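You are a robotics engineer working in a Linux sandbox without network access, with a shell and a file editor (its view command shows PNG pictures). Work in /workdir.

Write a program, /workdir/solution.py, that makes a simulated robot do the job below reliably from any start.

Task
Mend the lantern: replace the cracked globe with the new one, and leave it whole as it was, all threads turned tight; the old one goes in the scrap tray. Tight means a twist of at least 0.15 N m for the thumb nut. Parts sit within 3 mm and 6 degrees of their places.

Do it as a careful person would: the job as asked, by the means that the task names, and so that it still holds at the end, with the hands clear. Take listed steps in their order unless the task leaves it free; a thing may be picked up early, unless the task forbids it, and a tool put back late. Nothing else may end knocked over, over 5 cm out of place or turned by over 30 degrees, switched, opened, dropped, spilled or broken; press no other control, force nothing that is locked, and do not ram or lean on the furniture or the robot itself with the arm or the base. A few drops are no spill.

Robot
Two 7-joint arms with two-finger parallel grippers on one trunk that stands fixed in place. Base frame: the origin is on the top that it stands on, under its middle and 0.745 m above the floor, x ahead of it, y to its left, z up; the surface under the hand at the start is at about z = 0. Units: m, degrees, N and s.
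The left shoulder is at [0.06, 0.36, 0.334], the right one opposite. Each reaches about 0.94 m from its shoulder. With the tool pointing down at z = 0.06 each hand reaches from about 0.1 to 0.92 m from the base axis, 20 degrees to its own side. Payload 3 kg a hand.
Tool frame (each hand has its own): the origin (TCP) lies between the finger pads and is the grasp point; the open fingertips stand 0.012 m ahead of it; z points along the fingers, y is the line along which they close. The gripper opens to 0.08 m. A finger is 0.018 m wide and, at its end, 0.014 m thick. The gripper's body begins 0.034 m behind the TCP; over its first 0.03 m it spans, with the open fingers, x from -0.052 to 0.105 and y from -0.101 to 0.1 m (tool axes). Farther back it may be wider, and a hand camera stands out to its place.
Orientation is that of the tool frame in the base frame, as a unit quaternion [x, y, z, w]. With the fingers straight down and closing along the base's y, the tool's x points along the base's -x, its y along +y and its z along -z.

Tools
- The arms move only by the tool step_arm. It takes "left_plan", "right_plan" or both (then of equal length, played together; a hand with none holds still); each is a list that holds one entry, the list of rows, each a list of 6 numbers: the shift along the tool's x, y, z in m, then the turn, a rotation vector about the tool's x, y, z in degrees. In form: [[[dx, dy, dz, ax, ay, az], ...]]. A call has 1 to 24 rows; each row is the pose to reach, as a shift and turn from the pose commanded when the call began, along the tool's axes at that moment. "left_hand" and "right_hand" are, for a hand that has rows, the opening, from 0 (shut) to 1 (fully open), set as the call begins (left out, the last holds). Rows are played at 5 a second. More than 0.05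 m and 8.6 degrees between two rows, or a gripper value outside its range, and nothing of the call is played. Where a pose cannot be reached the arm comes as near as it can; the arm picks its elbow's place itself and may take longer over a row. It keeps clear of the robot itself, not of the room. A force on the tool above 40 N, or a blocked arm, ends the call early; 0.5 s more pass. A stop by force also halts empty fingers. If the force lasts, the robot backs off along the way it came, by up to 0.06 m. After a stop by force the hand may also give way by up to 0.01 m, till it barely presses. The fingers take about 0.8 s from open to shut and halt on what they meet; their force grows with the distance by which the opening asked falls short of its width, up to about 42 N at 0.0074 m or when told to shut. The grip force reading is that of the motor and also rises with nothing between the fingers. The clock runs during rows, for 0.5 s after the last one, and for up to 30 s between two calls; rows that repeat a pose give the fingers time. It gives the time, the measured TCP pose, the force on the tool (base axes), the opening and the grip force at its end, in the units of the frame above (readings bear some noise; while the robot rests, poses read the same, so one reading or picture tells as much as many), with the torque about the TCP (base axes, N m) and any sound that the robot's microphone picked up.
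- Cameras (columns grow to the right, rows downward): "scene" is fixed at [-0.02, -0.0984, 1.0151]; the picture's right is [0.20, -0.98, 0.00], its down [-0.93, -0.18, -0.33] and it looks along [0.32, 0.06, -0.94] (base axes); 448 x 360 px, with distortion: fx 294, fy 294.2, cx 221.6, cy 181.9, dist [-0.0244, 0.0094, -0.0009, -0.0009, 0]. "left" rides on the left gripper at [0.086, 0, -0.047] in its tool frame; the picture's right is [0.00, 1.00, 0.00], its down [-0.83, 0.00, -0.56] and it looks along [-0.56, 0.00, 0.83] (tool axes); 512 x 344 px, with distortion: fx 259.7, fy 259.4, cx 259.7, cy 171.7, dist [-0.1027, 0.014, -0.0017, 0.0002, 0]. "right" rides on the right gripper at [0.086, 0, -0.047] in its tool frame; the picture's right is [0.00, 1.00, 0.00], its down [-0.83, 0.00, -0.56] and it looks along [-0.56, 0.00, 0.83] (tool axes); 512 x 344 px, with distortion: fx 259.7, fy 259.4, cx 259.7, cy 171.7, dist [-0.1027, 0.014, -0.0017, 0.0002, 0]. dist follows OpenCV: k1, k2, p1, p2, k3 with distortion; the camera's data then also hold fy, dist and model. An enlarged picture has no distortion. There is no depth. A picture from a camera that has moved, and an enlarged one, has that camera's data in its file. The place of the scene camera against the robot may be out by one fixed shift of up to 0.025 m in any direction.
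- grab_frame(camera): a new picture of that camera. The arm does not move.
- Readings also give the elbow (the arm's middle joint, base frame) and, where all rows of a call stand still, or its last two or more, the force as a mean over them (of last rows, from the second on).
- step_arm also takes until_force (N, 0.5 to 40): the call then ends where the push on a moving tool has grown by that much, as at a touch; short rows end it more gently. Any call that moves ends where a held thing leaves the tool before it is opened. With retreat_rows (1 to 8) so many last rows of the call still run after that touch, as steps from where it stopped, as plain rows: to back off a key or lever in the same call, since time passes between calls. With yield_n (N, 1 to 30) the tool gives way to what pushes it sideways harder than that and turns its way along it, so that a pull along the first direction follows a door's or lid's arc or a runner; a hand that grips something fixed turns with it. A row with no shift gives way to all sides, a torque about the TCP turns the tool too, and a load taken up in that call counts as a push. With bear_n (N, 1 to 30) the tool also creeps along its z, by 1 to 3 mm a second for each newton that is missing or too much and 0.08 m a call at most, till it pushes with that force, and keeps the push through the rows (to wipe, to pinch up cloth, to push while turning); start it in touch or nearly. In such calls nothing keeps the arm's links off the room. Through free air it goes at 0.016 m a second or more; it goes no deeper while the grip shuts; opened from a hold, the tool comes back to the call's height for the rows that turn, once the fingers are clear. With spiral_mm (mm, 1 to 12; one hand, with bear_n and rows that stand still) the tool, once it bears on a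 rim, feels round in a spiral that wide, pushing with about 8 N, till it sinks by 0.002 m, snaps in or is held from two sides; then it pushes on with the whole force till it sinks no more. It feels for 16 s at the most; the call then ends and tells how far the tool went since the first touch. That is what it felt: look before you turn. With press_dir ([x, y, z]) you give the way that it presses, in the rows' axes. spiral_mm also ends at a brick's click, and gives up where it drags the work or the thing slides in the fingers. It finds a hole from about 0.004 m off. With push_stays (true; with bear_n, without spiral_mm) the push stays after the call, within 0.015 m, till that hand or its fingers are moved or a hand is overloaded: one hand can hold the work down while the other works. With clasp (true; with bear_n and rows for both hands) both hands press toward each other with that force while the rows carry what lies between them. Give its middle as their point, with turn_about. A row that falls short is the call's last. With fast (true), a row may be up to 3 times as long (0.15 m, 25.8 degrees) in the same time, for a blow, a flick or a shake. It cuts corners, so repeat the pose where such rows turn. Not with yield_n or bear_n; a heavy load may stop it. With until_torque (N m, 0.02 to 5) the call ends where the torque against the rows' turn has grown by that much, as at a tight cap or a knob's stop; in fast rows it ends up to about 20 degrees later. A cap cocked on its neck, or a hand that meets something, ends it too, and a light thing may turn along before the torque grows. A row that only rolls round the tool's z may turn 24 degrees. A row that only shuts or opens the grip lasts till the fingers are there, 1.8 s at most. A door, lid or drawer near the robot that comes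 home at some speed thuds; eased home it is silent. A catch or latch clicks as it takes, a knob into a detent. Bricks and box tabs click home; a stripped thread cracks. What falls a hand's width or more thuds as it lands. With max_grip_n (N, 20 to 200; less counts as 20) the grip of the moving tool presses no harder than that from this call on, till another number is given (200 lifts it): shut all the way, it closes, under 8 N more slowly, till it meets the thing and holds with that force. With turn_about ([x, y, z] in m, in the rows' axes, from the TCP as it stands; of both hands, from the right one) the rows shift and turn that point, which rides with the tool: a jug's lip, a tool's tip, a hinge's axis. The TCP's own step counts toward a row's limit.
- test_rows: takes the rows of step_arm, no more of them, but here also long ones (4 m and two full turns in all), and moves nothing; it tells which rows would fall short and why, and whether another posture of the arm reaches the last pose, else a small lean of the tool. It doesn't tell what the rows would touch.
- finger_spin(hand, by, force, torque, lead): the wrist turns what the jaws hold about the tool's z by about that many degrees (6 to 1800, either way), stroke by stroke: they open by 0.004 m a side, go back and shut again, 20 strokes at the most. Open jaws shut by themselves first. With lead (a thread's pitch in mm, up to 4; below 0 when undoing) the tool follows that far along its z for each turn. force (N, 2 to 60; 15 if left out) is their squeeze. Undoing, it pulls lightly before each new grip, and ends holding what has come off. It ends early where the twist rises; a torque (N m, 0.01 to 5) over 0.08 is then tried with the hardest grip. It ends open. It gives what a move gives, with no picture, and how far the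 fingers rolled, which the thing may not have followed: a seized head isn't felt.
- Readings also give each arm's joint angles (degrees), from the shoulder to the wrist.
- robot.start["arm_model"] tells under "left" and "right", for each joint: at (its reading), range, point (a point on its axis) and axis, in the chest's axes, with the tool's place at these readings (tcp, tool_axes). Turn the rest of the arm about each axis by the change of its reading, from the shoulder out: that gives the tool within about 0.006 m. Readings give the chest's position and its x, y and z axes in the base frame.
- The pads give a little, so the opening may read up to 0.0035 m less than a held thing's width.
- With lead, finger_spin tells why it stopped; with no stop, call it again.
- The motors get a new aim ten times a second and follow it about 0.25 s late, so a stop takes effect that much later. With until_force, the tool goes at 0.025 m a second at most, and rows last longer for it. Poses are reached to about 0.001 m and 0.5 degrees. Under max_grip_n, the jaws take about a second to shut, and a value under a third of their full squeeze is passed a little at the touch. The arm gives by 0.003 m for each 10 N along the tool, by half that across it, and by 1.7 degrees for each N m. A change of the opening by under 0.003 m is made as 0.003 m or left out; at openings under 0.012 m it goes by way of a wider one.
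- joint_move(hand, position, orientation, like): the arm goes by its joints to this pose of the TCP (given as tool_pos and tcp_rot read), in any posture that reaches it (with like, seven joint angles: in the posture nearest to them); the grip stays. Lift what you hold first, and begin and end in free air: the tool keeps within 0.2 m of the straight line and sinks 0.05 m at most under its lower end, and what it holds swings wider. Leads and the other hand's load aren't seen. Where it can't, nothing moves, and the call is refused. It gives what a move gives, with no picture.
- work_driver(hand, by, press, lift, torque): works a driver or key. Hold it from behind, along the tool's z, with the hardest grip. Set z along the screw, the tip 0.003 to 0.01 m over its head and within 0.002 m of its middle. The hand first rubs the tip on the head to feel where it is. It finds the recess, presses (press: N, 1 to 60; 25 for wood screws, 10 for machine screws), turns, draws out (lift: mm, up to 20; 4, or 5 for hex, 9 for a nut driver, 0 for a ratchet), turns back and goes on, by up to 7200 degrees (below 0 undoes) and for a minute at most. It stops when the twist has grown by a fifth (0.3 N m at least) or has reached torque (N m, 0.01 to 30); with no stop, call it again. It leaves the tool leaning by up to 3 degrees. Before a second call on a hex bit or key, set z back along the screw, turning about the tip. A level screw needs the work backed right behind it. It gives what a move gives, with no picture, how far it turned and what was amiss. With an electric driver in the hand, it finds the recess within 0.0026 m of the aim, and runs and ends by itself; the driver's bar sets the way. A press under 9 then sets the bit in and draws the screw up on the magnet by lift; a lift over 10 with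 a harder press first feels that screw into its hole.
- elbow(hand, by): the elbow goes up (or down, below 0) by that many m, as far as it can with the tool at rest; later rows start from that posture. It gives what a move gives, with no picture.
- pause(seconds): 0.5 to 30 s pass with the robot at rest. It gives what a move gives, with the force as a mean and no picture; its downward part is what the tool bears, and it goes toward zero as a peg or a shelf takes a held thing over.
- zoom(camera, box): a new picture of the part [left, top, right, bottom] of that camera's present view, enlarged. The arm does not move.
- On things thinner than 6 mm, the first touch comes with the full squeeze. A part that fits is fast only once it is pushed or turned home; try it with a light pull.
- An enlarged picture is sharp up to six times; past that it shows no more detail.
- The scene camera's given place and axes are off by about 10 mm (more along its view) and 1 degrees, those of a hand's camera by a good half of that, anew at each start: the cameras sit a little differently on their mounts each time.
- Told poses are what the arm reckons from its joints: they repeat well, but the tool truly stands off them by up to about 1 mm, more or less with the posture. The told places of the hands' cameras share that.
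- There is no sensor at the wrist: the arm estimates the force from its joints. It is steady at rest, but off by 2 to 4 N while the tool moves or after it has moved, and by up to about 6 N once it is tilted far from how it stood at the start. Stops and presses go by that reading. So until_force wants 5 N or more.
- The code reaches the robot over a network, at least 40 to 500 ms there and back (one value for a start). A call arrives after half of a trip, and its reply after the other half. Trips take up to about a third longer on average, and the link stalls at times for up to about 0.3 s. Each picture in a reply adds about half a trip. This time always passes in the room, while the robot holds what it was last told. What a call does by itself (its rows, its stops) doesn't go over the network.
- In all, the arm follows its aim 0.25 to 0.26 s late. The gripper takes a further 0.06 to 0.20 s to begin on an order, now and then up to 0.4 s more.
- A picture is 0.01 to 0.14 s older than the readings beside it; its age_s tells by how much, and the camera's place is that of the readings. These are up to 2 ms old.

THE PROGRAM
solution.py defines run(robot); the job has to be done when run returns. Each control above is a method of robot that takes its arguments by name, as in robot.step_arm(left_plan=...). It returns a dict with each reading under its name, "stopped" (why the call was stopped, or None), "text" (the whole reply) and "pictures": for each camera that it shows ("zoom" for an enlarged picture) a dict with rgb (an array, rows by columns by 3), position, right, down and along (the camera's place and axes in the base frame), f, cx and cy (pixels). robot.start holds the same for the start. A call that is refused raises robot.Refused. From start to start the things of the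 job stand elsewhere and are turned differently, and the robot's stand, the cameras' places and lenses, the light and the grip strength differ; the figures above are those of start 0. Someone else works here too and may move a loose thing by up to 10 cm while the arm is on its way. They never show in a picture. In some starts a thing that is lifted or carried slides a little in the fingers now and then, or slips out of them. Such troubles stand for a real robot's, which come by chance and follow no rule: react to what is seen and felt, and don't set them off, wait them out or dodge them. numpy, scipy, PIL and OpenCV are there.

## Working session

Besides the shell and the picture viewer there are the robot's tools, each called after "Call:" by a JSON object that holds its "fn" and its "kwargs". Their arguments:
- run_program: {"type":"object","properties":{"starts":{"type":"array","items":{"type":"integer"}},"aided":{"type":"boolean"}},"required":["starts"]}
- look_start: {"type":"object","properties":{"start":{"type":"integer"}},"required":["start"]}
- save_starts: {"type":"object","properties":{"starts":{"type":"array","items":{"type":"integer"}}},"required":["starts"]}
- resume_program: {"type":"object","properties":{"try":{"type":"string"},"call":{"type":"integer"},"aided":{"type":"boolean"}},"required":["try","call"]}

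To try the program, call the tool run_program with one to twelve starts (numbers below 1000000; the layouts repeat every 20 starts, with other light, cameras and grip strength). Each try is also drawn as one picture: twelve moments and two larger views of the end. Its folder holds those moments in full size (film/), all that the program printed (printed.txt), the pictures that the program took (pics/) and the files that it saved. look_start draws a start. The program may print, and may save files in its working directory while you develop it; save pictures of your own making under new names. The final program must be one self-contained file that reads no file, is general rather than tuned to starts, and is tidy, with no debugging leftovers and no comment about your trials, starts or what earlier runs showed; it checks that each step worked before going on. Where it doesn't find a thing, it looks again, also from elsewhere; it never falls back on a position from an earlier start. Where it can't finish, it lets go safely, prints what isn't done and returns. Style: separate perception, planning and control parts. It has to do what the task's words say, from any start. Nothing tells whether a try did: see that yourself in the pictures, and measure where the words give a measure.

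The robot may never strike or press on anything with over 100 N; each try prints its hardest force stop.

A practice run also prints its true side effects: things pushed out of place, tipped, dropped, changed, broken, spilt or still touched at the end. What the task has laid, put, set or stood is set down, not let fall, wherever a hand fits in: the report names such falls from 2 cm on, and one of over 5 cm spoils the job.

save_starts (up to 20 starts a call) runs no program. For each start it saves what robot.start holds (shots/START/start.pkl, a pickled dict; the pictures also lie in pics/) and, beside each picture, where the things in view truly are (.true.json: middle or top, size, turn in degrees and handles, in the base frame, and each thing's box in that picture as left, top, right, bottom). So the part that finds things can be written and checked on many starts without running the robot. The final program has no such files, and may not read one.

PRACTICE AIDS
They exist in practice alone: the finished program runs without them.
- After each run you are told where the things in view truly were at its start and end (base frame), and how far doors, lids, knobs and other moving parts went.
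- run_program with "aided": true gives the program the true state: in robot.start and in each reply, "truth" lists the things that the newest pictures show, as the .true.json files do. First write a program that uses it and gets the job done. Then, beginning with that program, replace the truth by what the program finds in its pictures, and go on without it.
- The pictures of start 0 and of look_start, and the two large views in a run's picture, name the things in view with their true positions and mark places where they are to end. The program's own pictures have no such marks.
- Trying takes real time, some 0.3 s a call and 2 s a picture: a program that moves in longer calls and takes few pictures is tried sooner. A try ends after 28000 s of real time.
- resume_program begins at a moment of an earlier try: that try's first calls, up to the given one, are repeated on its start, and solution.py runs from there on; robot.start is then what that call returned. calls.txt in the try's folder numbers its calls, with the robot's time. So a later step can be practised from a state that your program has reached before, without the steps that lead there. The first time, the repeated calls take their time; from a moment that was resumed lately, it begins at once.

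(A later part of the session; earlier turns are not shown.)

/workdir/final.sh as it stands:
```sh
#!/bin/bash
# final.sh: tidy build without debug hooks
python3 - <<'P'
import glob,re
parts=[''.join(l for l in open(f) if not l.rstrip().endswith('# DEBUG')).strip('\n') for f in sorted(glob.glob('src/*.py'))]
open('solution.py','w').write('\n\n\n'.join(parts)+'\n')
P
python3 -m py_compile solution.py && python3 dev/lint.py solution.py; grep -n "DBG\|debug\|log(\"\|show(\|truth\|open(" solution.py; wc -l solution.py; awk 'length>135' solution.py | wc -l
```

```bash
cd /workdir; cat src/40_job.py | sed -n 470,910p
```

```text
            part.pose, part.yaw = self.let_go(), yaw
            self.failed.pop()
            arm.rise(top[2] + 0.05)
            pose = self.see_part(part, part.pose, 0.005)
            arm.rise(CLEAR)
            if pose is None:
                raise Trouble(f"the {part.name} does not stand where it was set down")
            part.pose = pose
            return True
        return False

    def park(self, arms=()):
        """Sets the held part down on the table, in reach of the working arm and of the given ones."""
        part = self.arm.held
        for _ in range(3):
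            home = self.lantern.pose.position[:2]
            obstacles = self.obstacles(part) + [Obstacle(home, TANK_RADIUS + 0.02, HOOD_TOP)]   # it may walk a little
            if self.old in self.lantern.parts and self.scrap is not None:
                obstacles.append(Obstacle(self.scrap[0], 0.04, GLOBE_HEIGHT + TRAY_FLOOR))
            if self.hood in self.lantern.parts:
                reserved = self.table.resting_spots([self.arm], HOOD, 0.0, home, obstacles)[:1]
                obstacles += [Obstacle(xy, HOOD.radius + 0.01, HOOD_HEIGHT) for xy, _ in reserved]
            spots = self.table.resting_spots([self.arm, *arms], part.kind, pitch_in_hand(part), home, obstacles)
            if self.lay_flat(spots) if part.on_edge else self.set_down(spots, 0.0, "floor"):
                return
            self.look_round()
        raise Trouble(f"there is no room for the {part.name}")

    def fetch(self, part, goal):
        """Gets a part straight into the hand of an arm that reaches the goal; where need be, by way of the table."""
        for _ in range(4):
            if self.arm.held and self.arm.held is not part:
                self.park()
            if part in self.lantern.parts:
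                place = self.lantern.place(part).position
                self.use(self.arm_for([place, goal]), place)
                self.find_lantern()
                self.pick_up(part, self.lantern.place(part), self.work_yaw(part))
            elif not self.arm.held:
                self.take_loose(part, goal)
            if part.kind is UPTURNED_NUT:
                self.turn_over(part)
            if reach_margin(self.arm, [goal]) < 0:
                self.park([self.other_arm])
            elif askew(part):
                self.park()
            else:
                return
        raise Trouble(f"there is no good hold on the {part.name}")

    def take_loose(self, part, goal):
        if part.pose is None:
            self.find_part(part)
        for _ in range(2):
            xy = part.pose.position[:2]
            arm = self.arm_for([xy, goal])
            self.use(arm if reach_margin(arm, [xy, goal]) > 0 else self.arm_for([xy]), xy)
            self.find_part(part)
            if length(part.pose.position[:2] - xy) < 0.02:
                break
        if part.lying and part.kind is GLOBE:
            return self.pick_up_lying(part)
        if part.on_edge:
            return self.pick_up_by_ear(part)
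        if part.lying:
            self.tip_over(part)
        if part.kind is UPTURNED_NUT and not self.other_arm.mount.proven:
            self.use(self.other_arm, self.lantern.pose.position)
        xy, grip = part.pose.position[:2], self.loose_grip(part)
        if grip is None and reach_margin(self.other_arm, [xy]) > -0.02:
            self.use(self.other_arm, xy)
            grip = self.loose_grip(part)
        if grip is None:
            raise Trouble(f"there is no room to take the {part.name}")
        log("grip", part.name, xy, grip)  # DEBUG
        self.failed.append((xy, grip[0]))
        self.pick_up(part, part.pose, *grip)
        self.failed.pop()

    def turn_over(self, nut):
        """Hands an upturned nut to the other hand, which takes it from the far side and so has it the right way up."""
        giver, taker = self.arm, self.other_arm
        self.withdraw()
        for arm, angles in ((giver, READY), (taker, READY), (taker, ACCEPTING), (giver, OFFERING)):
            arm.posture(angles)
        pose, way = giver.pose @ nut.in_hand @ Pose(-UP * NUT_WHEEL, rotation([180, 0, 0])), giver.pose.axes[:, 2]
        yaw = taker.yaw + wrap(bearing(way) - taker.yaw)
        far, near, there = (taker.goal(pose.position + way * off, yaw, 90) for off in (0.1, 0.025, NUT.grip))
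        taken = (giver.holds(nut) and not taker.move(far, near, step=0.02, settle=1, opening=NUT.opening)
                 and not taker.move(there, step=0.0025, settle=1, until_force=12) and taker.shut_on(nut))
        log("hand over", taken, taker.gap, taker.force, (taker.pose.inverse() @ pose).position); show(taker, "thumb nut")  # DEBUG
        (giver if taken else taker).grip(NUT.opening)
        in_hand = taker.pose.inverse() @ pose
        taker.move(far, step=0.01)
        for arm in (taker, giver):
            arm.posture(READY)
        if not taken:
            raise Trouble("the other hand did not get the nut")
        nut.kind, nut.in_hand, giver.held, taker.held = NUT, in_hand, None, nut
        self.use(taker, self.lantern.pose.position)

    def recover(self):
        """After a trouble: gets the hand back into free air, and notes where a lost part may be."""
        arm, part, slipped = self.arm, self.arm.held, isinstance(self.trouble, Slip)
        self.trouble = None
        if slipped:
            last = arm.pose @ part.in_hand
            arm.held, part.pose = None, upright(at(last.position, part.kind.height), last.yaw)
            part.lying = part.yaw = None
        elif not part and arm.gap > 0.01:
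            arm.grip(arm.gap + 0.008)
        arm.escape(self.clear_height())
        if slipped:
            arm.grip(part.kind.opening)
            if length((part.pose.position - self.lantern.place(part).position)[:2]) < 0.02:
                self.see_on_lantern(part)


class Job(Bench):
    """The steps of the repair. Each can be called again after a trouble, and goes on from where things stand."""

    def begin(self):
        self.use(self.arms[0], [0.3, 0.0])
        self.search_lantern()
        places = self.table.survey.white_globes() or self.look_round().white_globes()
        if not places:
            raise Trouble("the new globe was not found")
        self.new.pose = upright(at(places[0], GLOBE_HEIGHT + TRAY_FLOOR))

    # ---- nuts on their posts ----

    def see_nut(self, nut, reach):
        """Looks at a nut between the fingers, and returns its top. Updates the lantern's place, and a rise that is clearly wrong."""
        guess = self.lantern.place(nut)
        DBG["tag"] = "nut"  # DEBUG
        view = self.arm.look(circle(guess.position, NUT_RADIUS + reach + 0.002))
        found = sight(view, NUT_FACE, guess, reach, 0.002)
        if not found.good:
            raise Trouble("a nut is not where it just was")
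        self.lantern.pose = upright(self.lantern.pose.position + at(found.position - guess.position, 0), self.lantern.pose.yaw)
        miss = found.position[2] - NUT_TOP - nut.rise
        rise = miss + nut.rise  # DEBUG
        nut.rise += (miss - np.clip(miss, -HEIGHT_DOUBT, HEIGHT_DOUBT)) / 2
        log("nut", self.nuts.index(nut), round(found.support, 2), found.position, "rise", round(rise * 1000, 2), round(nut.rise * 1000, 2), "tool", np.round(self.arm.pose.inverse().carry(found.position) * 1000, 1), "yaw", round(self.arm.yaw), self.arm.force, self.arm.reply["clock"])  # DEBUG
        return found.position

    def face_nut(self, nut):
        """Readies an arm for work on a nut, and returns the yaw in the middle of its strokes."""
        if self.arm.held:
            self.park()
        for _ in range(2):
            place = self.lantern.place(nut).position
            self.use(self.arm_for([place]), place)
            self.find_lantern()
            if self.arm is self.arm_for([self.lantern.place(nut).position]):
                break
        return self.work_yaw(nut, 48)

    def square(self, yaw):
        return yaw + wrap(self.lantern.pose.yaw - yaw, 180)

    def straddle(self, nut, yaw):
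        """From above: brings the open fingers down on either side of a nut."""
        arm = self.arm
        top = self.lantern.place(nut).position
        arm.travel(top + UP * 0.035, yaw, height=top[2] + 0.035, opening=SPIN_OPENING, max_grip_n=NUT.squeeze)
        arm.lower(top + UP * SPIN_GRIP)

    def stroke(self, nut, top, turn, shift):
        """Grips a nut and turns it by some degrees, while the tool also makes a small shift."""
        arm = self.arm
        arm.centre_on(top + UP * SPIN_GRIP)
        before = arm.pose.position  # DEBUG
        arm.go(arm.goal(arm.aim + shift + UP * THREAD_PITCH * turn / 360, arm.yaw + turn), turn=23, wait=3, opening=0.0)
        log("      stroke", round(turn), "off", np.round((before - top) * 1000, 1), "shift", np.round(shift * 1000, 1), "moved", np.round((arm.pose.position - before) * 1000, 1), arm.force, arm.gap)  # DEBUG
        if not arm.holds(nut):
            raise Trouble("the fingers do not turn the nut")
        nut.count(turn)

    def spin(self, nut, sense, goal, extra=0):
        """Turns a nut up (sense 1) or down (-1) till its rise has passed the goal, and then by some extra strokes."""
        middle, stalled = self.face_nut(nut), 0
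        arm, home = self.arm, self.lantern.place(nut).position
        while stalled < 2:
            first, yaw, middle = nut.rise, self.lantern.pose.yaw, self.square(middle)
            self.straddle(nut, middle - sense * half_stroke(nut.rise))
            for count in range(9):
                last, top = self.lantern.place(nut).position, self.see_nut(nut, 0.004)
                if count and length((top - last)[:2]) > 0.003:          # the lantern may have swung round
                    break
                left = 360 * sense * (goal - nut.rise) / THREAD_PITCH
                if left < 15:
                    extra -= 1
                    if extra < 0:
                        return
                turn = sense * min(sense * (middle - arm.yaw) + half_stroke(nut.rise), left if sense < 0 else 180)
                if top[2] < NUT_TOP + THREAD_LENGTH - THREAD_PITCH / 2:
                    shift = limited(0.2 * at(home - top, 0), 0.0006)    # keeps the lantern from walking off
                else:
                    shift = -0.0007 * UP * (sense < 0)                  # helps the thread to take
                self.stroke(nut, top, turn, shift)
                back = middle - sense * half_stroke(nut.rise) if count < 8 else arm.yaw
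                arm.go(arm.goal(top + UP * (SPIN_GRIP + THREAD_PITCH * turn / 360), back),
                       turn=23, wait=2, settle=1, opening=SPIN_OPENING)
                arm.trim()
            self.find_lantern(15.0, arm.yaw)
            if sense < 0 and nut.rise < 2 * HEIGHT_DOUBT and wrap(yaw - self.lantern.pose.yaw) > 10:
                nut.rise = 0.0                                          # it is on its seat
                return
            stalled += sense * (nut.rise - first) < 0.0008
        raise Trouble("a nut does not follow its thread")

    def turn_in(self, nut):
        """One stroke down the thread. A nut that has come back on its stud may lock if it is undone at once."""
        self.straddle(nut, self.face_nut(nut) + 30)
        self.stroke(nut, self.see_nut(nut, 0.004), -60, -0.0007 * UP)
        self.arm.grip(SPIN_OPENING)

    def take_off_nut(self, nut):
        if nut in self.lantern.parts:
            if nut.rise > THREAD_LENGTH - THREAD_PITCH:
                self.turn_in(nut)
            self.spin(nut, 1, THREAD_LENGTH - 0.0003, extra=3)
        self.put_aside(nut)

    def turned_along(self):
        """While a nut is gripped: looks whether the lantern has left its yaw."""
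        pose, (shape, covers) = self.lantern.pose, self.lantern.model((NUT, HOOD))
        DBG["tag"] = "along"  # DEBUG
        found = sight(self.arm.look(), shape, pose, 0.008, 0.0, 8.0, 0.7, covers)
        log("      along", round(found.support, 2), round(wrap(pose.yaw - found.pose.yaw), 1), round(found.pose.tilt, 1))  # DEBUG
        return found.support < 0.4 or wrap(pose.yaw - found.pose.yaw) > 3 or found.pose.tilt > 2

    def twist_step(self):
        self.arm.go(self.arm.goal(yaw=self.arm.yaw - TWIST_STEP), turn=TWIST_STEP)
        return self.arm.twist

    def firm_stroke(self, nut, middle):
        """Turns a nut down step by step, till it is hard to turn or the lantern turns along. Returns by how much.

        The hand bears on the nut, so that the lantern stands firm; the twist counts from what the same steps read in the air.
        """
        arm, top = self.arm, self.lantern.place(nut).position
        arm.travel(top + UP * 0.035, middle + 30 + 4 * TWIST_STEP, height=top[2] + 0.035)
        idle = np.mean([self.twist_step() for _ in range(4)])
        self.straddle(nut, middle + 30)
        top = self.see_nut(nut, 0.004)
        arm.centre_on(top + UP * SPIN_GRIP)
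        if not arm.shut_on(nut):
            raise Trouble("the fingers do not turn the nut")
        inward = limited(at(arm.shoulder - top[:2], 0), 0.0006) + limited(at(self.lantern.pose.position - top, 0), 0.0004)
        arm.go(arm.goal(arm.aim + inward - UP * 0.003), step=0.002)
        twists = [0.0]
        while arm.yaw > middle - 29:
            twists.append(self.twist_step() - idle)
            nut.count(-TWIST_STEP)
            nut.twist = max(nut.twist, np.mean(twists[-2:]))
            log("      firm", round(twists[-1], 2), "turned 0", arm.force, arm.pose.position, arm.gap); show(arm, "thumb nut", "lantern base")  # DEBUG
            if nut.twist > FINGER_TIGHT or self.turned_along():
                break
        arm.grip(SPIN_OPENING)
        log("release", "idle", round(idle, 2))  # DEBUG
        return middle + 30 - arm.yaw

    def tighten(self, nut):
        """Tight is a twist well over the measure; or one over it, at which the lantern turns along or the fingers slip."""
        middle, left, swing = self.face_nut(nut), 360 * (nut.rise + 2 * HEIGHT_DOUBT) / THREAD_PITCH, 0.0
        while left > 0 and swing < 2.5 and nut.twist <= FINGER_TIGHT:
            before = self.lantern.pose.yaw
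            left -= self.firm_stroke(nut, self.square(middle))
            self.find_lantern(15.0, self.arm.yaw)
            swing = wrap(before - self.lantern.pose.yaw)
            log("twist", swing, nut.twist, nut.rise); show(self.arm, "thumb nut", "lantern base")  # DEBUG
        if nut.rise > THREAD_PITCH / 2 or nut.twist < TIGHT:
            nut.twist = 0.0
            raise Trouble("a nut does not get tight")
        print(f"A nut is tight, at about {nut.twist:.2f} N m.")

    # ---- parts off and on ----

    def put_aside(self, part):
        if part in self.lantern.parts or self.arm.held is part:
            if self.arm.held is not part:
                self.fetch(part, self.lantern.place(part).position)
            self.park()
        else:
            self.find_part(part)
            if part.on_edge:
                self.pick_up_by_ear(part)
                self.park()

    def scrap_spots(self):
        """Places in the scrap tray, as (xy, yaw), the best first."""
        arm, (middle, side) = self.arm, self.scrap
        spots = []
        for along, across in itertools.product((0, -0.03, 0.03), (0, -0.02, 0.02)):
            xy = middle + along * heading(side) + across * heading(side + 90)
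            top = at(xy, TRAY_FLOOR + GLOBE_HEIGHT)
            ranked = self.table.grips(arm, GLOBE, top, usable_yaws(arm, xy), pitch_in_hand(self.old), self.obstacles(self.old))
            spots += [(cost + 2 * length(xy - middle) + 3 * crampedness(arm, xy), xy, yaw) for cost, yaw in ranked[:4]]
        return [spot[1:] for spot in sorted(spots, key=lambda spot: spot[0])]

    def scrapped(self):
        """Looks whether the cracked globe already stands in the scrap tray."""
        if self.old.pose is None or self.scrap is None:
            return False
        self.find_part(self.old)
        offset = upright(at(self.scrap[0], 0), self.scrap[1]).inverse().carry(self.old.pose.position)[:2]
        return bool(np.all(np.abs(offset) < SCRAP_SIZE / 2 - GLOBE_RADIUS))

    def scrap_old_globe(self):
        if self.scrapped():
            return
        if self.old not in self.lantern.parts:
            self.look_round()
        for _ in range(3):
            if self.scrap is not None:
                self.fetch(self.old, self.scrap[0])
                self.use(self.arm, self.scrap[0])
                if self.set_down(self.scrap_spots(), TRAY_FLOOR, "grey"):
                    return
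            self.look_round()
        raise Trouble("the scrap tray was not found")

    def line_up(self, part, yaw, above):
        """Brings the held part straight above its place on the lantern, with both in view. Returns the yaw."""
        arm = self.arm
        for count in range(4):
            if not part.kind.round:
                yaw += wrap(self.lantern.pose.yaw - yaw_in_hand(part) - yaw, 180)
            position, yaw, pitch = carrying_pose(part, self.lantern.place(part).position + UP * above, yaw)
            if count and length(position - arm.pose.position) < 0.002 and abs(pitch - arm.pitch) < 1.2 and abs(yaw - arm.yaw) < 1.2:
                arm.centre_on(position, yaw, pitch)
                return yaw
            if askew(part):
                break
            if arm.aim[2] > position[2] + 0.02:
                arm.travel(at(position, arm.aim[2]), yaw, pitch, step=0.03)
                arm.lower(position)
            arm.centre_on(position, yaw, pitch)
            DBG["tag"] = "lineup"  # DEBUG
            view = arm.look()
            self.see_held(view)
            if not self.see_lantern(view, 0.003, 2.0):
                raise Trouble("the lantern is not where it just was")
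        arm.rise(self.clear_height())
        self.park()
        raise Trouble(f"the {part.name} could not be lined up")

    def sits(self, part):
        """Looks whether a part that was set on the lantern is in its place."""
        place = self.lantern.pose.carry(part.seat + UP * THREAD_LENGTH * (part.kind is NUT))
        pose = self.see_on_lantern(part)
        return bool(pose) and length(pose.position - place) < 0.0022

    def fit(self, part):
        """Sets a part in its place on the lantern."""
        if part in self.lantern.parts and self.sits(part):
            return
        self.fetch(part, self.lantern.place(part).position)
        part.rise = THREAD_LENGTH * (part.kind is NUT)
        self.find_lantern()
        arm, yaw = self.arm, self.work_yaw(part)
        if part is self.hood:   # the same way round as it was, if the wrist can
            yaws = usable_yaws(arm, self.lantern.pose.position, self.lantern.pose.yaw - yaw_in_hand(part), 360)
            yaw = next((one for one in yaws if self.gets_to(self.lantern.place(part).position, one)), yaw)
        if part.kind is GLOBE:
            yaw = self.line_up(part, yaw, STUD_TOP + 0.015 + GLOBE_HEIGHT - GLOBE_TOP)
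        yaw = self.line_up(part, yaw, part.kind.hover)
        if part is self.hood:
            arm.lower(arm.aim - UP * 0.012)
        self.bring_down(self.lantern.place(part).position, yaw, (-0.002, 0.0015))
        self.let_go()
        self.lantern.parts.append(part)
        if not self.sits(part):
            raise Trouble(f"the {part.name} does not sit in its place")

    def put_on_nut(self, nut):
        if nut not in self.lantern.parts or nut.rise > THREAD_LENGTH - THREAD_PITCH / 2:
            self.fit(nut)
        self.spin(nut, -1, 0.0003)

    def leave(self):
        if self.arm.held:
            self.park()
        self.withdraw()

    def give_up(self):
        """With no place found for the held part: lowers it till it rests on what lies below, and lets it go."""
        if self.arm.held:
            self.arm.touch_down(self.arm.held.kind.height)
            self.let_go()
        self.arm.escape(CLEAR)

    def steps(self):
        first, second = self.nuts
        return [("find the lantern and the new globe", self.begin),
                ("take off the first nut", lambda: self.take_off_nut(first)),
                ("take off the second nut", lambda: self.take_off_nut(second)),
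                ("take off the hood", lambda: self.put_aside(self.hood)),
                ("put the cracked globe in the scrap tray", self.scrap_old_globe),
                ("put in the new globe", lambda: self.fit(self.new)),
                ("put on the hood", lambda: self.fit(self.hood)),
                ("screw on the first nut", lambda: self.put_on_nut(first)),
                ("screw on the second nut", lambda: self.put_on_nut(second)),
                ("tighten the second nut", lambda: self.tighten(second)),
                ("tighten the first nut", lambda: self.tighten(first)),
                ("take the hands away", self.leave)]


def attempt(job, robot, step, tries=8):
    """Runs a step till it works. Returns whether it did."""
    for _ in range(tries):
        try:
            if job.trouble and job.arm:
                job.recover()
            step()
            return True
        except (Trouble, robot.Refused, ValueError, cv2.error) as trouble:
            print(f"Trouble: {trouble}")
            log("TROUBLE", trouble, job.arm.reply["clock"], "" if isinstance(trouble, Trouble) else __import__("traceback").format_exc()); show(job.arm)  # DEBUG
            job.trouble = trouble
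    return False


def run(robot):
    job = Job(robot)
    job = debug_resume(robot) or job  # DEBUG
    steps = job.steps()
    for index, (name, step) in enumerate(steps):
        if debug_step(job, index, name): continue  # DEBUG
        if not attempt(job, robot, step):
            if job.arm and not attempt(job, robot, job.leave, 2):
                attempt(job, robot, job.give_up, 2)
            print("Not done: " + "; ".join(name for name, _ in steps[index:]))
            return
    print("The lantern is mended.")
```

```bash
cd /workdir; cp -r src src_v9; cat dev/e17.py; cat build.sh; grep -nE "tipped|DROPPED|FETCHED|TROUBLE|test" runs/052*/log.txt | cut -c1-160
```

```text
def run(robot):
    """Resumed after a nut has landed on its rim; then sets it on its rim again on purpose."""
    robot.start['pictures']={n:robot.grab_frame(camera=n)['pictures'][n] for n in('left','right')}
    job=Job(robot); rng=np.random.default_rng(SEED)
    job.lantern.parts=[job.nuts[0],job.hood,job.new]; job.arm=job.arms[0]; job.idle_turn=55
    job.nuts[0].rise=0.0005; nut=job.nuts[1]
    job.arm.rise(0.3); job.search_lantern()
    job.old.pose=upright([0.309,-0.391,0.079]); nut.pose=upright([0.445,0.335,0.014])
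    home=job.lantern.pose.position[:2]
    for n in range(ROUNDS):
        ok=attempt(job,robot,lambda: job.fetch(nut,job.lantern.pose.position),5)
        log('FETCHED',n,ok,job.arm.reply['clock'])
        if not ok or not attempt(job,robot,lambda: job.put_aside(nut),4): return
        try:
            arm=job.arm; job.find_part(nut); job.pick_up(nut,nut.pose,nut.yaw,-20)
            for k in range(2000):
                xy=rng.uniform([0.15,-0.1],[0.45,0.35]); yaw=rng.choice(usable_yaws(arm,xy))+rng.uniform(-15,15); pos=at(xy,0.05)
                if job.table.survey.read(job.table.even,xy)<0.07 or length(xy-home)<0.14 or reach_margin(arm,[xy])<0: continue
                if job.table.clearance(hand_points(pos,yaw,62),job.obstacles(nut))>0.01 and job.gets_to(pos,yaw,62): break
            arm.travel(at(pos,job.clear_height()),yaw,62,job.clear_height()); arm.lower(pos); arm.touch_down(0.018)
            log('release at',arm.pose.position)
            arm.held=None; arm.grip(0.05); arm.rise(0.24); arm.travel(arm.aim,arm.yaw,0)
            arm.reply=robot.pause(seconds=3); log('DROPPED',xy)
            nut.pose,nut.yaw=upright(at(xy,0.014)),None
        except Trouble as t:
            log('test trouble',t); job.trouble=t
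    attempt(job,robot,lambda: job.put_on_nut(nut))
SEED,ROUNDS=1,6
#!/bin/bash
# build.sh [extra files]: development build with debug hooks
cat src/*.py dev/debug.py "$@" > solution.py && python3 -m py_compile solution.py && echo built
16:tipped [0.4642 0.3352 0.0134] True None
23:FETCHED 0 True 1252.6
35:   test [   0.241     0.1041    0.044  -242.9066   62.    ] left hand would fall short: row 2, 3, 4, 5, 6, 7, 8, 9, 10, 11, 12, 13, 14, 15, 16, 17, 18, 19 (r
38:DROPPED [0.2629 0.0894]
49:tipped [0.2336 0.0839 0.0173] True None
56:FETCHED 1 True 1425.2
65:test trouble the thumb nut is not where it just was
78:FETCHED 2 True 1533.4
92:DROPPED [0.2595 0.1018]
109:FETCHED 3 True 1742.2
123:DROPPED [0.2427 0.078 ]
146:FETCHED 4 True 2000.9
158:   test [   0.2616    0.1147    0.044  -218.3248   62.    ] left hand would fall short: row 2, 3, 4, 5, 6, 7, 8, 9, 10, 11, 12, 13, 14, 15, 16, 17, 18, 19 (
159:   test [   0.2744    0.1085    0.044  -245.5002   62.    ] left hand would fall short: row 2, 3, 4, 5, 6, 7, 8, 9, 10, 11, 12, 13, 14, 15, 16, 17, 18, 19 (
162:DROPPED [0.3937 0.3408]
177:tipped [0.3625 0.3095 0.0129] True None
196:FETCHED 5 True 2272.5
208:   test [   0.2674    0.14      0.044  -216.7144   62.    ] left hand would fall short: row 2, 3, 4, 5, 6, 7, 8, 9, 10, 11, 12, 13, 14, 15, 16, 17, 18, 19 (
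211:DROPPED [0.3909 0.2997]
222:tipped [0.3862 0.3259 0.0138] True None
```

```bash
cd /workdir; cat src/20_plan.py; cat src/30_arm.py
```

```text
# ======================================================================================
# Planning
# ======================================================================================

CLEAR = 0.2                             # TCP height at which empty fingers pass over the lantern
NEAR_REACH, FAR_REACH = 0.29, 0.83      # from an arm's shoulder, with the fingers down
WRIST_RANGE, WRIST_LENGTH = (-205.0, 115.0), 0.21
SHOULDER_ROOM = 0.21                    # a low hand keeps this far from the other arm's shoulder
PARKING = (0.12, 0.6), (-0.42, 0.42)    # the x and y between which parts are set down
LEAN = 15.0                             # of a hand that has no room upright
TIPPING = 26.0                          # by so much a hood on edge is leaned, so that it settles on its foot
LYING_PITCHES = (-25.0, 50.0)           # at these the hand clears the table, and also after a quarter turn

# Points of the hand's body, on two levels, of the wrist and of a fingertip, in the tool's frame.
HAND_POINTS = np.array([[x, y, z] for x in np.arange(-0.05, 0.116, 0.015) for y in np.linspace(-0.1, 0.1, 15)
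                        for z in (-PALM, -PALM - 0.08) if x < 0.045 or abs(y) < 0.045])
WRIST_POINTS = np.concatenate([circle(-UP * back, 0.06) for back in (0.16, WRIST_LENGTH, 0.28)])
FINGER_POINTS = np.array([[x, y, FINGERTIP] for x in (-0.01, 0.01) for y in (0, 0.017)])


class Obstacle(NamedTuple):
    xy: np.ndarray
    radius: float
    top: float


def reach_margin(arm, places):
    """How far inside the arm's reach the worst of the places lies."""
    distances = [length(np.asarray(xy)[:2] - arm.shoulder) for xy in places]
    return min(min(distances) - NEAR_REACH, FAR_REACH - max(distances))


def crampedness(arm, xy):
    """By how much a place is too near to the ends of the arm's reach, or to the other arm's shoulder, for comfort."""
    return max(0.04 - reach_margin(arm, [xy]), 0) + max(0.25 - length(xy - arm.other_shoulder), 0)


def within_reach(arm, position):
    """The nearest position that the arm reaches."""
    far = FAR_REACH - 0.3 * max(position[2] - 0.2, 0)
    distance = np.clip(length(position[:2] - arm.shoulder), NEAR_REACH + 0.01, far)
    return at(arm.shoulder + distance * heading(arm.azimuth(position)), position[2])


def wrist_angle(arm, xy, yaw):
    return arm.side * (yaw - arm.azimuth(xy))


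def usable_yaws(arm, xy, yaw=0.0, period=30.0, swing=10.0):
    """The yaws, a period apart, that the wrist can take at xy with swing to spare, the easiest first."""
    low, high = WRIST_RANGE
    yaws = yaw + period * np.arange(-round(720 / period), round(720 / period) + 1)
    yaws = [one for one in yaws if low + swing < wrist_angle(arm, xy, one) < high - swing]
    return sorted(yaws, key=lambda one: abs(wrist_angle(arm, xy, one) - (low + high) / 2))


def nearest_yaw(arm, xy, yaw=0.0, period=30.0):
    return min(usable_yaws(arm, xy, yaw, period), key=lambda one: abs(one - arm.yaw))


def viewpoint(arm, point, yaw, above, back=0.02):
    """A TCP position above a point, set back so that the fingers do not hide it."""
    return within_reach(arm, point + UP * above - back * tool_axes(yaw)[:, 0])


def half_stroke(rise):
    """How far to either side fingers on a nut can swing before they meet the hood's dome."""
    return float(np.clip(33 + 3500 * rise, 33, 48))


def pitch_in_hand(part):
    """The tool's pitch at which a held part is upright."""
    axis = part.in_hand.axes[:, 2]
    return math.degrees(math.atan2(axis[0], -axis[2]))


def yaw_in_hand(part):
    """The yaw of a held part, less that of the tool."""
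    return bearing(tool_axes(0, pitch_in_hand(part)) @ part.in_hand.axes[:, 0])


def askew(part):
    """Whether a part sits too crookedly in the fingers to be fitted."""
    return abs(pitch_in_hand(part)) > 10 or (not part.kind.round and abs(wrap(yaw_in_hand(part) + 90, 180)) > 40)


def carrying_pose(part, position, yaw):
    """The tool's (position, yaw, pitch) that holds a part upright with its top at a position."""
    pitch = pitch_in_hand(part)
    return position - tool_axes(yaw, pitch) @ part.in_hand.position, yaw, pitch


def grip_position(kind, top, pitch=0.0):
    """Where the TCP takes a part; leaning fingers reach lower with one corner."""
    return top + UP * (kind.grip + 0.009 * abs(math.radians(pitch)))


def lying_grips(arm, pose):
    """Ways to take a lying globe by either end, as (its pose with that end for its top, TCP position, yaw, pitch)."""
    ends = pose, pose @ Pose(-UP * GLOBE_HEIGHT, rotation([180, 0, 0]))
    return [(end, end.carry(UP * GLOBE.grip) + UP * 0.001, yaw, pitch) for pitch in LYING_PITCHES for end in ends
            for yaw in usable_yaws(arm, end.position, bearing(pitch * end.axes[:, 2]), 360, 0)]


def ear_grip(underside):
    """The TCP position at which to take a lying hood by its upper ear, and the pose of an upright hood that hangs as low."""
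    ear = max((underside.carry([x, 0, -EAR_THICKNESS / 2]) for x in POSTS), key=lambda point: point[2])
    hang = 0.002 + DOME_RADIUS + (ear - underside.position)[2] / math.sin(math.radians(HOOD_SLANT))
    return ear + UP * 0.003, upright(at(underside.position, ear[2] - hang + HOOD_HEIGHT), bearing(underside.axes[:, 2]) + 90)


def nut_push(lying):
    """Two TCP positions between which the inside of a finger tips a nut off its rim, and where its top then is."""
    face, way = lying.position, -lying.axes[:, 2]
    start = face + way * (NUT.opening / 2 - 0.005) + UP * (NUT_RADIUS / 2 + FINGERTIP)
    return start, start + way * 0.017 + UP * 0.004, at(face + way * (NUT_WHEEL + NUT_RADIUS), NUT_HEIGHT)


def hand_points(position, yaw, pitch=0.0, opening=0.08):
    finger = FINGER_POINTS + [0, opening / 2, 0]
    return Pose(position, tool_axes(yaw, pitch)).carry(np.concatenate([HAND_POINTS, WRIST_POINTS, finger, finger * [1, -1, 1]]))


class Table:
    """Room on the table, as a survey shows it."""

    def __init__(self, survey):
        self.survey, self.even, self.stand = survey, survey.even_room(), survey.stand_room()

    def stand_gap(self, points):
        """How far some points stay from the leaflet's stand."""
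        points = points[points[:, 2] < STAND_TOP + 0.01]
        return self.survey.read(self.stand, points[:, :2] - points[:, 2:] * [STAND_LEAN, 0]).min(initial=1.0)

    def clearance(self, points, obstacles):
        gaps = [np.linalg.norm(points[points[:, 2] < one.top + 0.005, :2] - one.xy, axis=1).min(initial=1.0) - one.radius
                for one in obstacles]
        return min(gaps + [self.stand_gap(points) - 0.01])

    def grips(self, arm, kind, top, yaws, pitch, obstacles):
        """Those of the yaws that leave the hand room round a part, as (cost, yaw), the best first."""
        found = []
        for yaw in yaws:
            points = hand_points(grip_position(kind, top, pitch), yaw, pitch, kind.opening)
            room = self.clearance(points, obstacles)
            low = points[(points[:, 2] < SCRAP_RIM) & (np.linalg.norm(points - top, axis=1) > 0.03)]
            rim_room = self.survey.read(self.even, low[:, :2]).min(initial=0.01)
            if room > 0.004:
                wrist = top - WRIST_LENGTH * tool_axes(yaw, pitch)[:, 2]
                cost = 5 * max(0.04 - room, 0) + 15 * (0.01 - rim_room) + 10 * max(0.02 - reach_margin(arm, [wrist]), 0)
                found.append((cost + abs(wrist_angle(arm, top, yaw) + 45) / 1500, yaw))
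        return sorted(found)

    def hemmed_in(self, arm, xy, home):
        """The share of the table round xy from which a part that strayed there would be hard for both arms to take."""
        points = np.concatenate([circle(at(xy, 0), radius)[:, :2] for radius in (0.04, 0.07, 0.1)])
        own, other, trunk, lantern = (np.linalg.norm(points - one, axis=1) for one in (arm.shoulder, arm.other_shoulder, 0, home))
        reached = sum((near > NEAR_REACH) & (near < FAR_REACH) & (far > SHOULDER_ROOM) for near, far in ((own, other), (other, own)))
        free = (trunk > PARKING[0][0]) & (lantern > 2 * TANK_RADIUS) & (self.survey.read(self.stand, points) > 0.045)
        return 1 - np.mean(free & (reached > 0))

    def resting_spots(self, arms, kind, pitch, home, obstacles):
        """Bare places in reach of the arms where the first can set a part down, as (xy, yaw), the best first."""
        grid = self.survey.grid[::4, ::4].reshape(-1, 2)
        low, high = np.transpose(PARKING)
        places, spots = [], []
        for xy in grid[np.all((grid > low) & (grid < high), 1)]:
            margin = min(reach_margin(arm, [xy]) for arm in arms)
            room = min([self.survey.read(self.even, xy)] + [length(xy - one.xy) - one.radius for one in obstacles])
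            room -= max(kind.radius, kind.opening / 2)
            if min(margin - 0.02, room - 0.005, self.survey.read(self.stand, xy) - 0.06) > 0:
                way = self.stand_gap(np.linspace(at(home, CLEAR), at(xy, CLEAR), 12))
                cost = 0.3 * length(xy - home) + 4 * max(0.03 - room, 0) + 5 * max(0.14 - way, 0)
                cost += 3 * max(crampedness(arm, xy) for arm in arms) + 1.5 * self.hemmed_in(arms[0], xy, home)
                places.append((cost, xy))
        for cost, xy in sorted(places, key=lambda place: place[0])[:80]:
            yaws = usable_yaws(arms[0], xy, swing=30)
            best = self.grips(arms[0], kind, at(xy, kind.height), yaws, pitch, obstacles)[:1]
            spots += [(cost + more, xy, yaw) for more, yaw in best]
        return [spot[1:] for spot in sorted(spots, key=lambda spot: spot[0])]

# ======================================================================================
# Control
# ======================================================================================

# Postures, as joint angles.
READY = [5, -30, 0, 125, 0, 115, 0]             # fingers down, in front of the shoulder
OFFERING = [20, -20, -2, 143, 100, 74, -35]     # fingers toward the other hand, one over the other
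ACCEPTING = [24, -23, -9, 143, 91, 72, 59]      # fingers toward the other hand, side by side


class Arm:
    """One arm with its gripper and camera. A pose is a TCP position with a yaw and a pitch (see tool_axes)."""

    def __init__(self, robot, name):
        self.robot, self.name, self.reply = robot, name, robot.start
        self.side = 1 if name == "left" else -1
        self.model, self.chest = robot.start["arm_model"][name], np.array(robot.start["chest position"])
        self.shoulder = (self.chest + self.model["point"][0])[:2]
        self.other_shoulder = self.shoulder * [1, -1]
        self.lens = robot.start["pictures"][name]
        camera_axes = Rotation.from_matrix(np.c_[self.lens["right"], self.lens["down"], self.lens["along"]]).as_matrix()
        self.mount = Mount(self.pose.inverse() @ Pose(np.array(self.lens["position"]), camera_axes))
        self.wood = None        # the table's colour in this camera
        self.table = self.held = None
        self.take_over()

    def reading(self, key):
        return self.reply[f"{self.name}_{key}"]

    @property
    def pose(self):
        return Pose(np.array(self.reading("tool_pos")), Rotation.from_quat(self.reading("tcp_rot")).as_matrix())

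    @property
    def gap(self):
        return self.reading("finger_gap")

    @property
    def force(self):
        return np.array(self.reading("ft_force"))

    @property
    def twist(self):
        return self.reading("ft_torque")[2]

    @property
    def hang(self):
        """How far the fingers, or what they hold, reach below the TCP."""
        return self.held.in_hand.position[2] + self.held.kind.height if self.held else FINGERTIP

    def azimuth(self, position):
        return bearing(position[:2] - self.shoulder)

    def take_over(self):
        """Takes the measured pose for the commanded one, after a call that ended elsewhere than asked."""
        self.aim, self.aim_axes = self.pose
        rough = self.azimuth(self.aim) + self.side * self.reading("joint angles")[6]
        self.yaw = rough + wrap(bearing(self.aim_axes[:, 1]) - 90 - rough)
        self.pitch = math.degrees(math.asin(np.clip(self.aim_axes[2, 0], -1, 1)))

    def path(self, goals, step, turn):
        """Poses, one for each row, along straight lines through the goals."""
        poses, last = [], np.r_[self.aim, self.yaw, self.pitch]
        for goal in goals:
            change = goal - last
            near = min(length(pose[:2] - self.other_shoulder) for pose in (last, goal)) < 0.25
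            rows = max(length(change[:3]) / min(step, 0.018 if near else 1), length(change[3:]) / turn)
            poses += list(np.linspace(last, goal, 1 + max(1, math.ceil(rows - 1e-6)))[1:])
            last = goal
        return poses

    def rows(self, poses):
        shifts = [self.aim_axes.T @ (pose[:3] - self.aim) for pose in poses]
        turns = [Rotation.from_matrix(self.aim_axes.T @ tool_axes(*pose[3:])).as_rotvec(degrees=True) for pose in poses]
        turns = [turn * (1 - 360 / length(turn)) if abs(pose[3] - self.yaw) > 180 else turn for pose, turn in zip(poses, turns)]
        return [[float(value) for value in np.r_[shift, turn]] for shift, turn in zip(shifts, turns)]

    def goal(self, position=None, yaw=None, pitch=None):
        return np.r_[self.aim if position is None else position,
                     self.yaw if yaw is None else yaw, self.pitch if pitch is None else pitch]

    def play(self, poses, opening=None, **options):
        """Plays poses as rows. Returns why it stopped early, or None."""
        if opening is not None:
            options[f"{self.name}_hand"] = float(np.clip(opening / 0.08, 0, 1))
        while poses:
            count = next((i for i, pose in enumerate(poses[:24]) if abs(pose[3] - self.yaw) > 150), 24)
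            part, poses = poses[:count], poses[count:]
            self.reply = self.robot.step_arm(**{f"{self.name}_plan": [self.rows(part)]}, **options)
            options.pop(f"{self.name}_hand", None)
            self.aim, (self.yaw, self.pitch) = part[-1][:3].copy(), part[-1][3:]
            self.aim_axes = tool_axes(self.yaw, self.pitch)
            stop = self.reply["stopped"] or next((key for key in self.reply if "out of reach" in key), None)
            debug_move(self, stop)  # DEBUG
            if stop:
                self.take_over()
            if self.held and ("left the tool" in str(stop) or not self.holds(self.held)):
                raise Slip(f"the {self.held.name} slipped out of the fingers")
            if stop:
                return stop
        return None

    def move(self, *goals, step=0.045, turn=8.0, wait=0, settle=0, **options):
        poses = self.path(goals, step, turn)
        return self.play([self.goal()] * wait + poses + poses[-1:] * settle, **options)

    def glide(self, pose, step, **options):
        """A straight move in one call to any Pose of the tool, also one that is rolled to the side."""
        shift, axes = self.pose.inverse() @ pose
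        turn = Rotation.from_matrix(axes).as_rotvec(degrees=True)
        count = min(24, 1 + math.ceil(max(length(shift) / step, length(turn) / 8)))
        rows = np.linspace(np.zeros(6), np.r_[shift, turn], count + 1)[1:]
        self.reply = self.robot.step_arm(**{f"{self.name}_plan": [rows.tolist()]}, **options)
        self.take_over()

    def trim(self):
        """In free air: learns from the measured pose where the commanded one truly is."""
        position, axes = self.pose
        self.aim = self.aim + 0.7 * (position - self.aim)
        slant = Rotation.from_matrix(self.aim_axes.T @ axes).as_rotvec(degrees=True)
        self.aim_axes = self.aim_axes @ rotation(0.5 * slant)

    def grip(self, opening, **options):
        """Moves the fingers alone, and gives them time even if they start late."""
        options.update({f"{self.name}_plan": [[[0.0] * 6] * 6], f"{self.name}_hand": min(opening / 0.08, 1.0)})
        self.reply = self.robot.step_arm(**options)
        debug_move(self, self.reply["stopped"])  # DEBUG
        if self.reply["stopped"]:
            self.take_over()

    def shut_on(self, part):
        """Shuts the fingers on a part. Returns whether they hold it."""
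        self.grip(0.0, max_grip_n=part.kind.squeeze)
        log("gripped", self.gap, self.force, self.reply["clock"])  # DEBUG
        return self.holds(part)

    def look(self, points=None):
        """A picture from the hand camera; enlarged round the given points."""
        if points is None:
            picture = self.robot.grab_frame(camera=self.name)["pictures"][self.name]
        else:
            whole = View(self.lens, self.pose, self.mount.pose(), self.gap)
            pixels, size = whole.project(points), np.array([whole.width, whole.height])
            low, high = np.clip(pixels.min(0), 0, size), np.clip(pixels.max(0), 0, size)
            half = size * np.clip(np.max((high - low) / size), 0.2, 1.0) / 2
            middle = np.clip((low + high) / 2, half, size - half)
            box = [int(round(value)) for value in np.r_[middle - half, middle + half]]
            picture = self.robot.zoom(camera=self.name, box=box)["pictures"]["zoom"]
        debug_view(self, picture)  # DEBUG
        return View(picture, self.pose, self.mount.pose(), self.gap)

    def posture(self, angles):
        """Goes by the joints to a posture."""
        position, axes = np.array(self.model["tcp"]), np.array(self.model["tool_axes"])
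        for joint in reversed(range(7)):
            turn = rotation(np.array(self.model["axis"][joint]) * (angles[joint] - self.model["at"][joint]))
            position, axes = self.model["point"][joint] + turn @ (position - self.model["point"][joint]), turn @ axes
        self.reply = self.robot.joint_move(hand=self.name, position=(self.chest + position).tolist(),
                                           orientation=Rotation.from_matrix(axes).as_quat().tolist(),
                                           like=[float(angle) for angle in angles])
        debug_move(self, self.reply["stopped"])  # DEBUG
        self.take_over()

    def reaches(self, goals):
        reply = self.robot.test_rows(**{f"{self.name}_plan": [self.rows(goals)]})
        if "fall short" in reply["text"]: log("   test", goals[-1], reply["text"][:200])  # DEBUG
        return not any("fall short" in key for key in reply)

    def go(self, *goals, **options):
        """A move that has to arrive."""
        stop = self.move(*goals, **options)
        if stop:
            raise Trouble(f"the {self.name} arm was stopped: {stop}")

    def holds(self, part):
        return abs(self.gap - (EAR_THICKNESS if part.on_edge else part.kind.width)) < 0.004

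    def legs(self, position, yaw, pitch, height):
        """Goals that lead to a pose: up to the height, across with room for the shoulder, and down."""
        height = max(height, min(self.aim[2], position[2]))
        first, last = self.goal(at(self.aim, max(height, self.aim[2]))), self.goal(at(position, max(height, position[2])), yaw, pitch)
        middle = (first + last) / 2
        middle[:2] = self.shoulder + heading(self.azimuth(middle)) * max(length(middle[:2] - self.shoulder), NEAR_REACH)
        goals = [first] * bool(first[2] > self.aim[2] + 0.002) + [middle, last]
        return goals + [self.goal(position, yaw, pitch)] * bool(last[2] > position[2] + 0.002)

    def route(self, position, yaw, pitch=0.0, height=0.0):
        """As legs, but over the top of the leaflet's stand where they would graze it on the way."""
        goals = self.legs(position, yaw, pitch, height)
        if self.table:
            poses = [self.goal()] + self.path(goals, 0.03, 15.0)
            gaps = [self.table.stand_gap(hand_points(pose[:3], *pose[3:])) for pose in poses]
            if min(gaps) < min(0.015, gaps[0] - 0.005, gaps[-1] - 0.005):
                log("   over the stand", goals[-1], min(gaps))  # DEBUG
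                return self.legs(position, yaw, pitch, max(height, STAND_TOP + 0.025 + self.hang))
        return goals

    def travel(self, position, yaw, pitch=0.0, height=0.0, **options):
        self.go(*self.route(position, yaw, pitch, height), settle=1, **options)
        self.trim()

    def centre_on(self, position, yaw=None, pitch=None, tolerance=0.0006):
        """Small corrections in free air, till the tool stands at the pose; its height may be out by twice the tolerance."""
        for _ in range(3):
            if length((self.pose.position - position) * [1, 1, 0.5]) < tolerance and yaw is None:
                return
            self.go(self.goal(position, yaw, pitch), step=0.003, settle=1)
            self.aim, yaw = self.pose.position, None

    def lower(self, position):
        """Goes down where the way should be free, so slowly that a touch is no blow. A light push may be a false reading."""
        for _ in range(2):
            before = self.aim[2]
            stop = self.move(self.goal(position), step=0.0025, settle=1, until_force=10)
            if not stop:
                return self.trim()
            if "as much as was asked" not in stop or before - self.aim[2] < 0.002:
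                break
        raise Trouble(f"something is in the way of the {self.name} hand")

    def touch_down(self, z):
        """Goes slowly down till the tool bears, to a little below z at most. Returns whether it bears."""
        return "force" in str(self.move(self.goal(at(self.aim, z - 0.005)), step=0.0007, until_force=5))

    def escape(self, z):
        """Goes gently up to a height; where the robot itself is in the way, at a slant."""
        away = at(heading(bearing(self.aim[:2] - self.other_shoulder)), 0)
        for slant in (0.0, 0.25, 0.5):
            way = max(z - self.aim[2], 0.0)
            if not self.move(self.goal(self.aim + way * (UP + slant * away)), step=0.015, settle=1):
                return

    def rise(self, z):
        if self.aim[2] < z - 0.002:
            self.go(self.goal(at(self.aim, z)), step=0.03)
```

```bash
cd /workdir; sed -e 's/SEED,ROUNDS=1,6/SEED,ROUNDS=1,3/' -e '/job.put_on_nut(nut))/d' dev/e17.py > dev/e21.py; tail -5 dev/e21.py; ./build.sh dev/e21.py
```

```text
            arm.reply=robot.pause(seconds=3); log('DROPPED',xy)
            nut.pose,nut.yaw=upright(at(xy,0.014)),None
        except Trouble as t:
            log('test trouble',t); job.trouble=t
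SEED,ROUNDS=1,3
built
```

Call:
{"fn": "resume_program", "kwargs": {"try": "050_start424", "call": 652, "aided": true}}

```text
start 424: the program ran to its end; ended at 2100 s after 460 calls; force stops 1, the hardest at 40 N; side effects: none; picture: runs/061_start424/film.png
truly, at the start (base frame, m): lantern base middle [0.206, -0.2, 0.071], turned -55.0 degrees; new globe middle [0.258, 0.1, 0.042], turned 72.0 degrees; lantern hood middle [0.206, -0.2, 0.143], turned -55.0 degrees; thumb nut middle [0.179, -0.161, 0.139], turned -55.0 degrees; thumb nut middle [0.233, -0.24, 0.139], turned -55.0 degrees; cracked globe middle [0.206, -0.2, 0.09], turned -55.0 degrees; scrap tray top [0.291, -0.405, 0.004], turned -105.0 degrees; leaflet middle [0.537, -0.245, 0.133], turned -83.0 degrees; scrap tray middle [0.291, -0.405, 0.015], turned -105.0 degrees; blue pyjama shorts middle [0.846, -0.201, 0.034], its own corners (two of the hem, then the upper outer ends) [[0.892, -0.211, 0.001], [0.883, -0.082, 0.001], [0.779, -0.083, 0.006], [0.753, -0.231, 0.002]], the middle of its top edge [0.826, -0.125, 0.001], 18% lying open
truly, at the end (base frame, m): lantern base middle [0.211, -0.203, 0.071], turned -56.0 degrees; new globe middle [0.211, -0.203, 0.09], turned 106.0 degrees; lantern hood middle [0.211, -0.202, 0.143], turned -55.0 degrees; thumb nut middle [0.441, 0.274, 0.013], turned -39.0 degrees; thumb nut middle [0.238, -0.243, 0.14], turned -107.0 degrees; cracked globe middle [0.309, -0.391, 0.042], turned -120.0 degrees; scrap tray top [0.291, -0.405, 0.004], turned -105.0 degrees; parts tray middle [0.242, 0.103, 0.008], turned -100.0 degrees; small tier middle [0.33, -0.67, 0.013], turned -93.0 degrees
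Trouble: the thumb nut slipped out of the fingers
Trouble: something is in the way of the right hand
Trouble: something is in the way of the left hand
Trouble: the thumb nut is not where it just was
Trouble: the thumb nut slipped out of the fingers
Trouble: the thumb nut slipped out of the fingers
```

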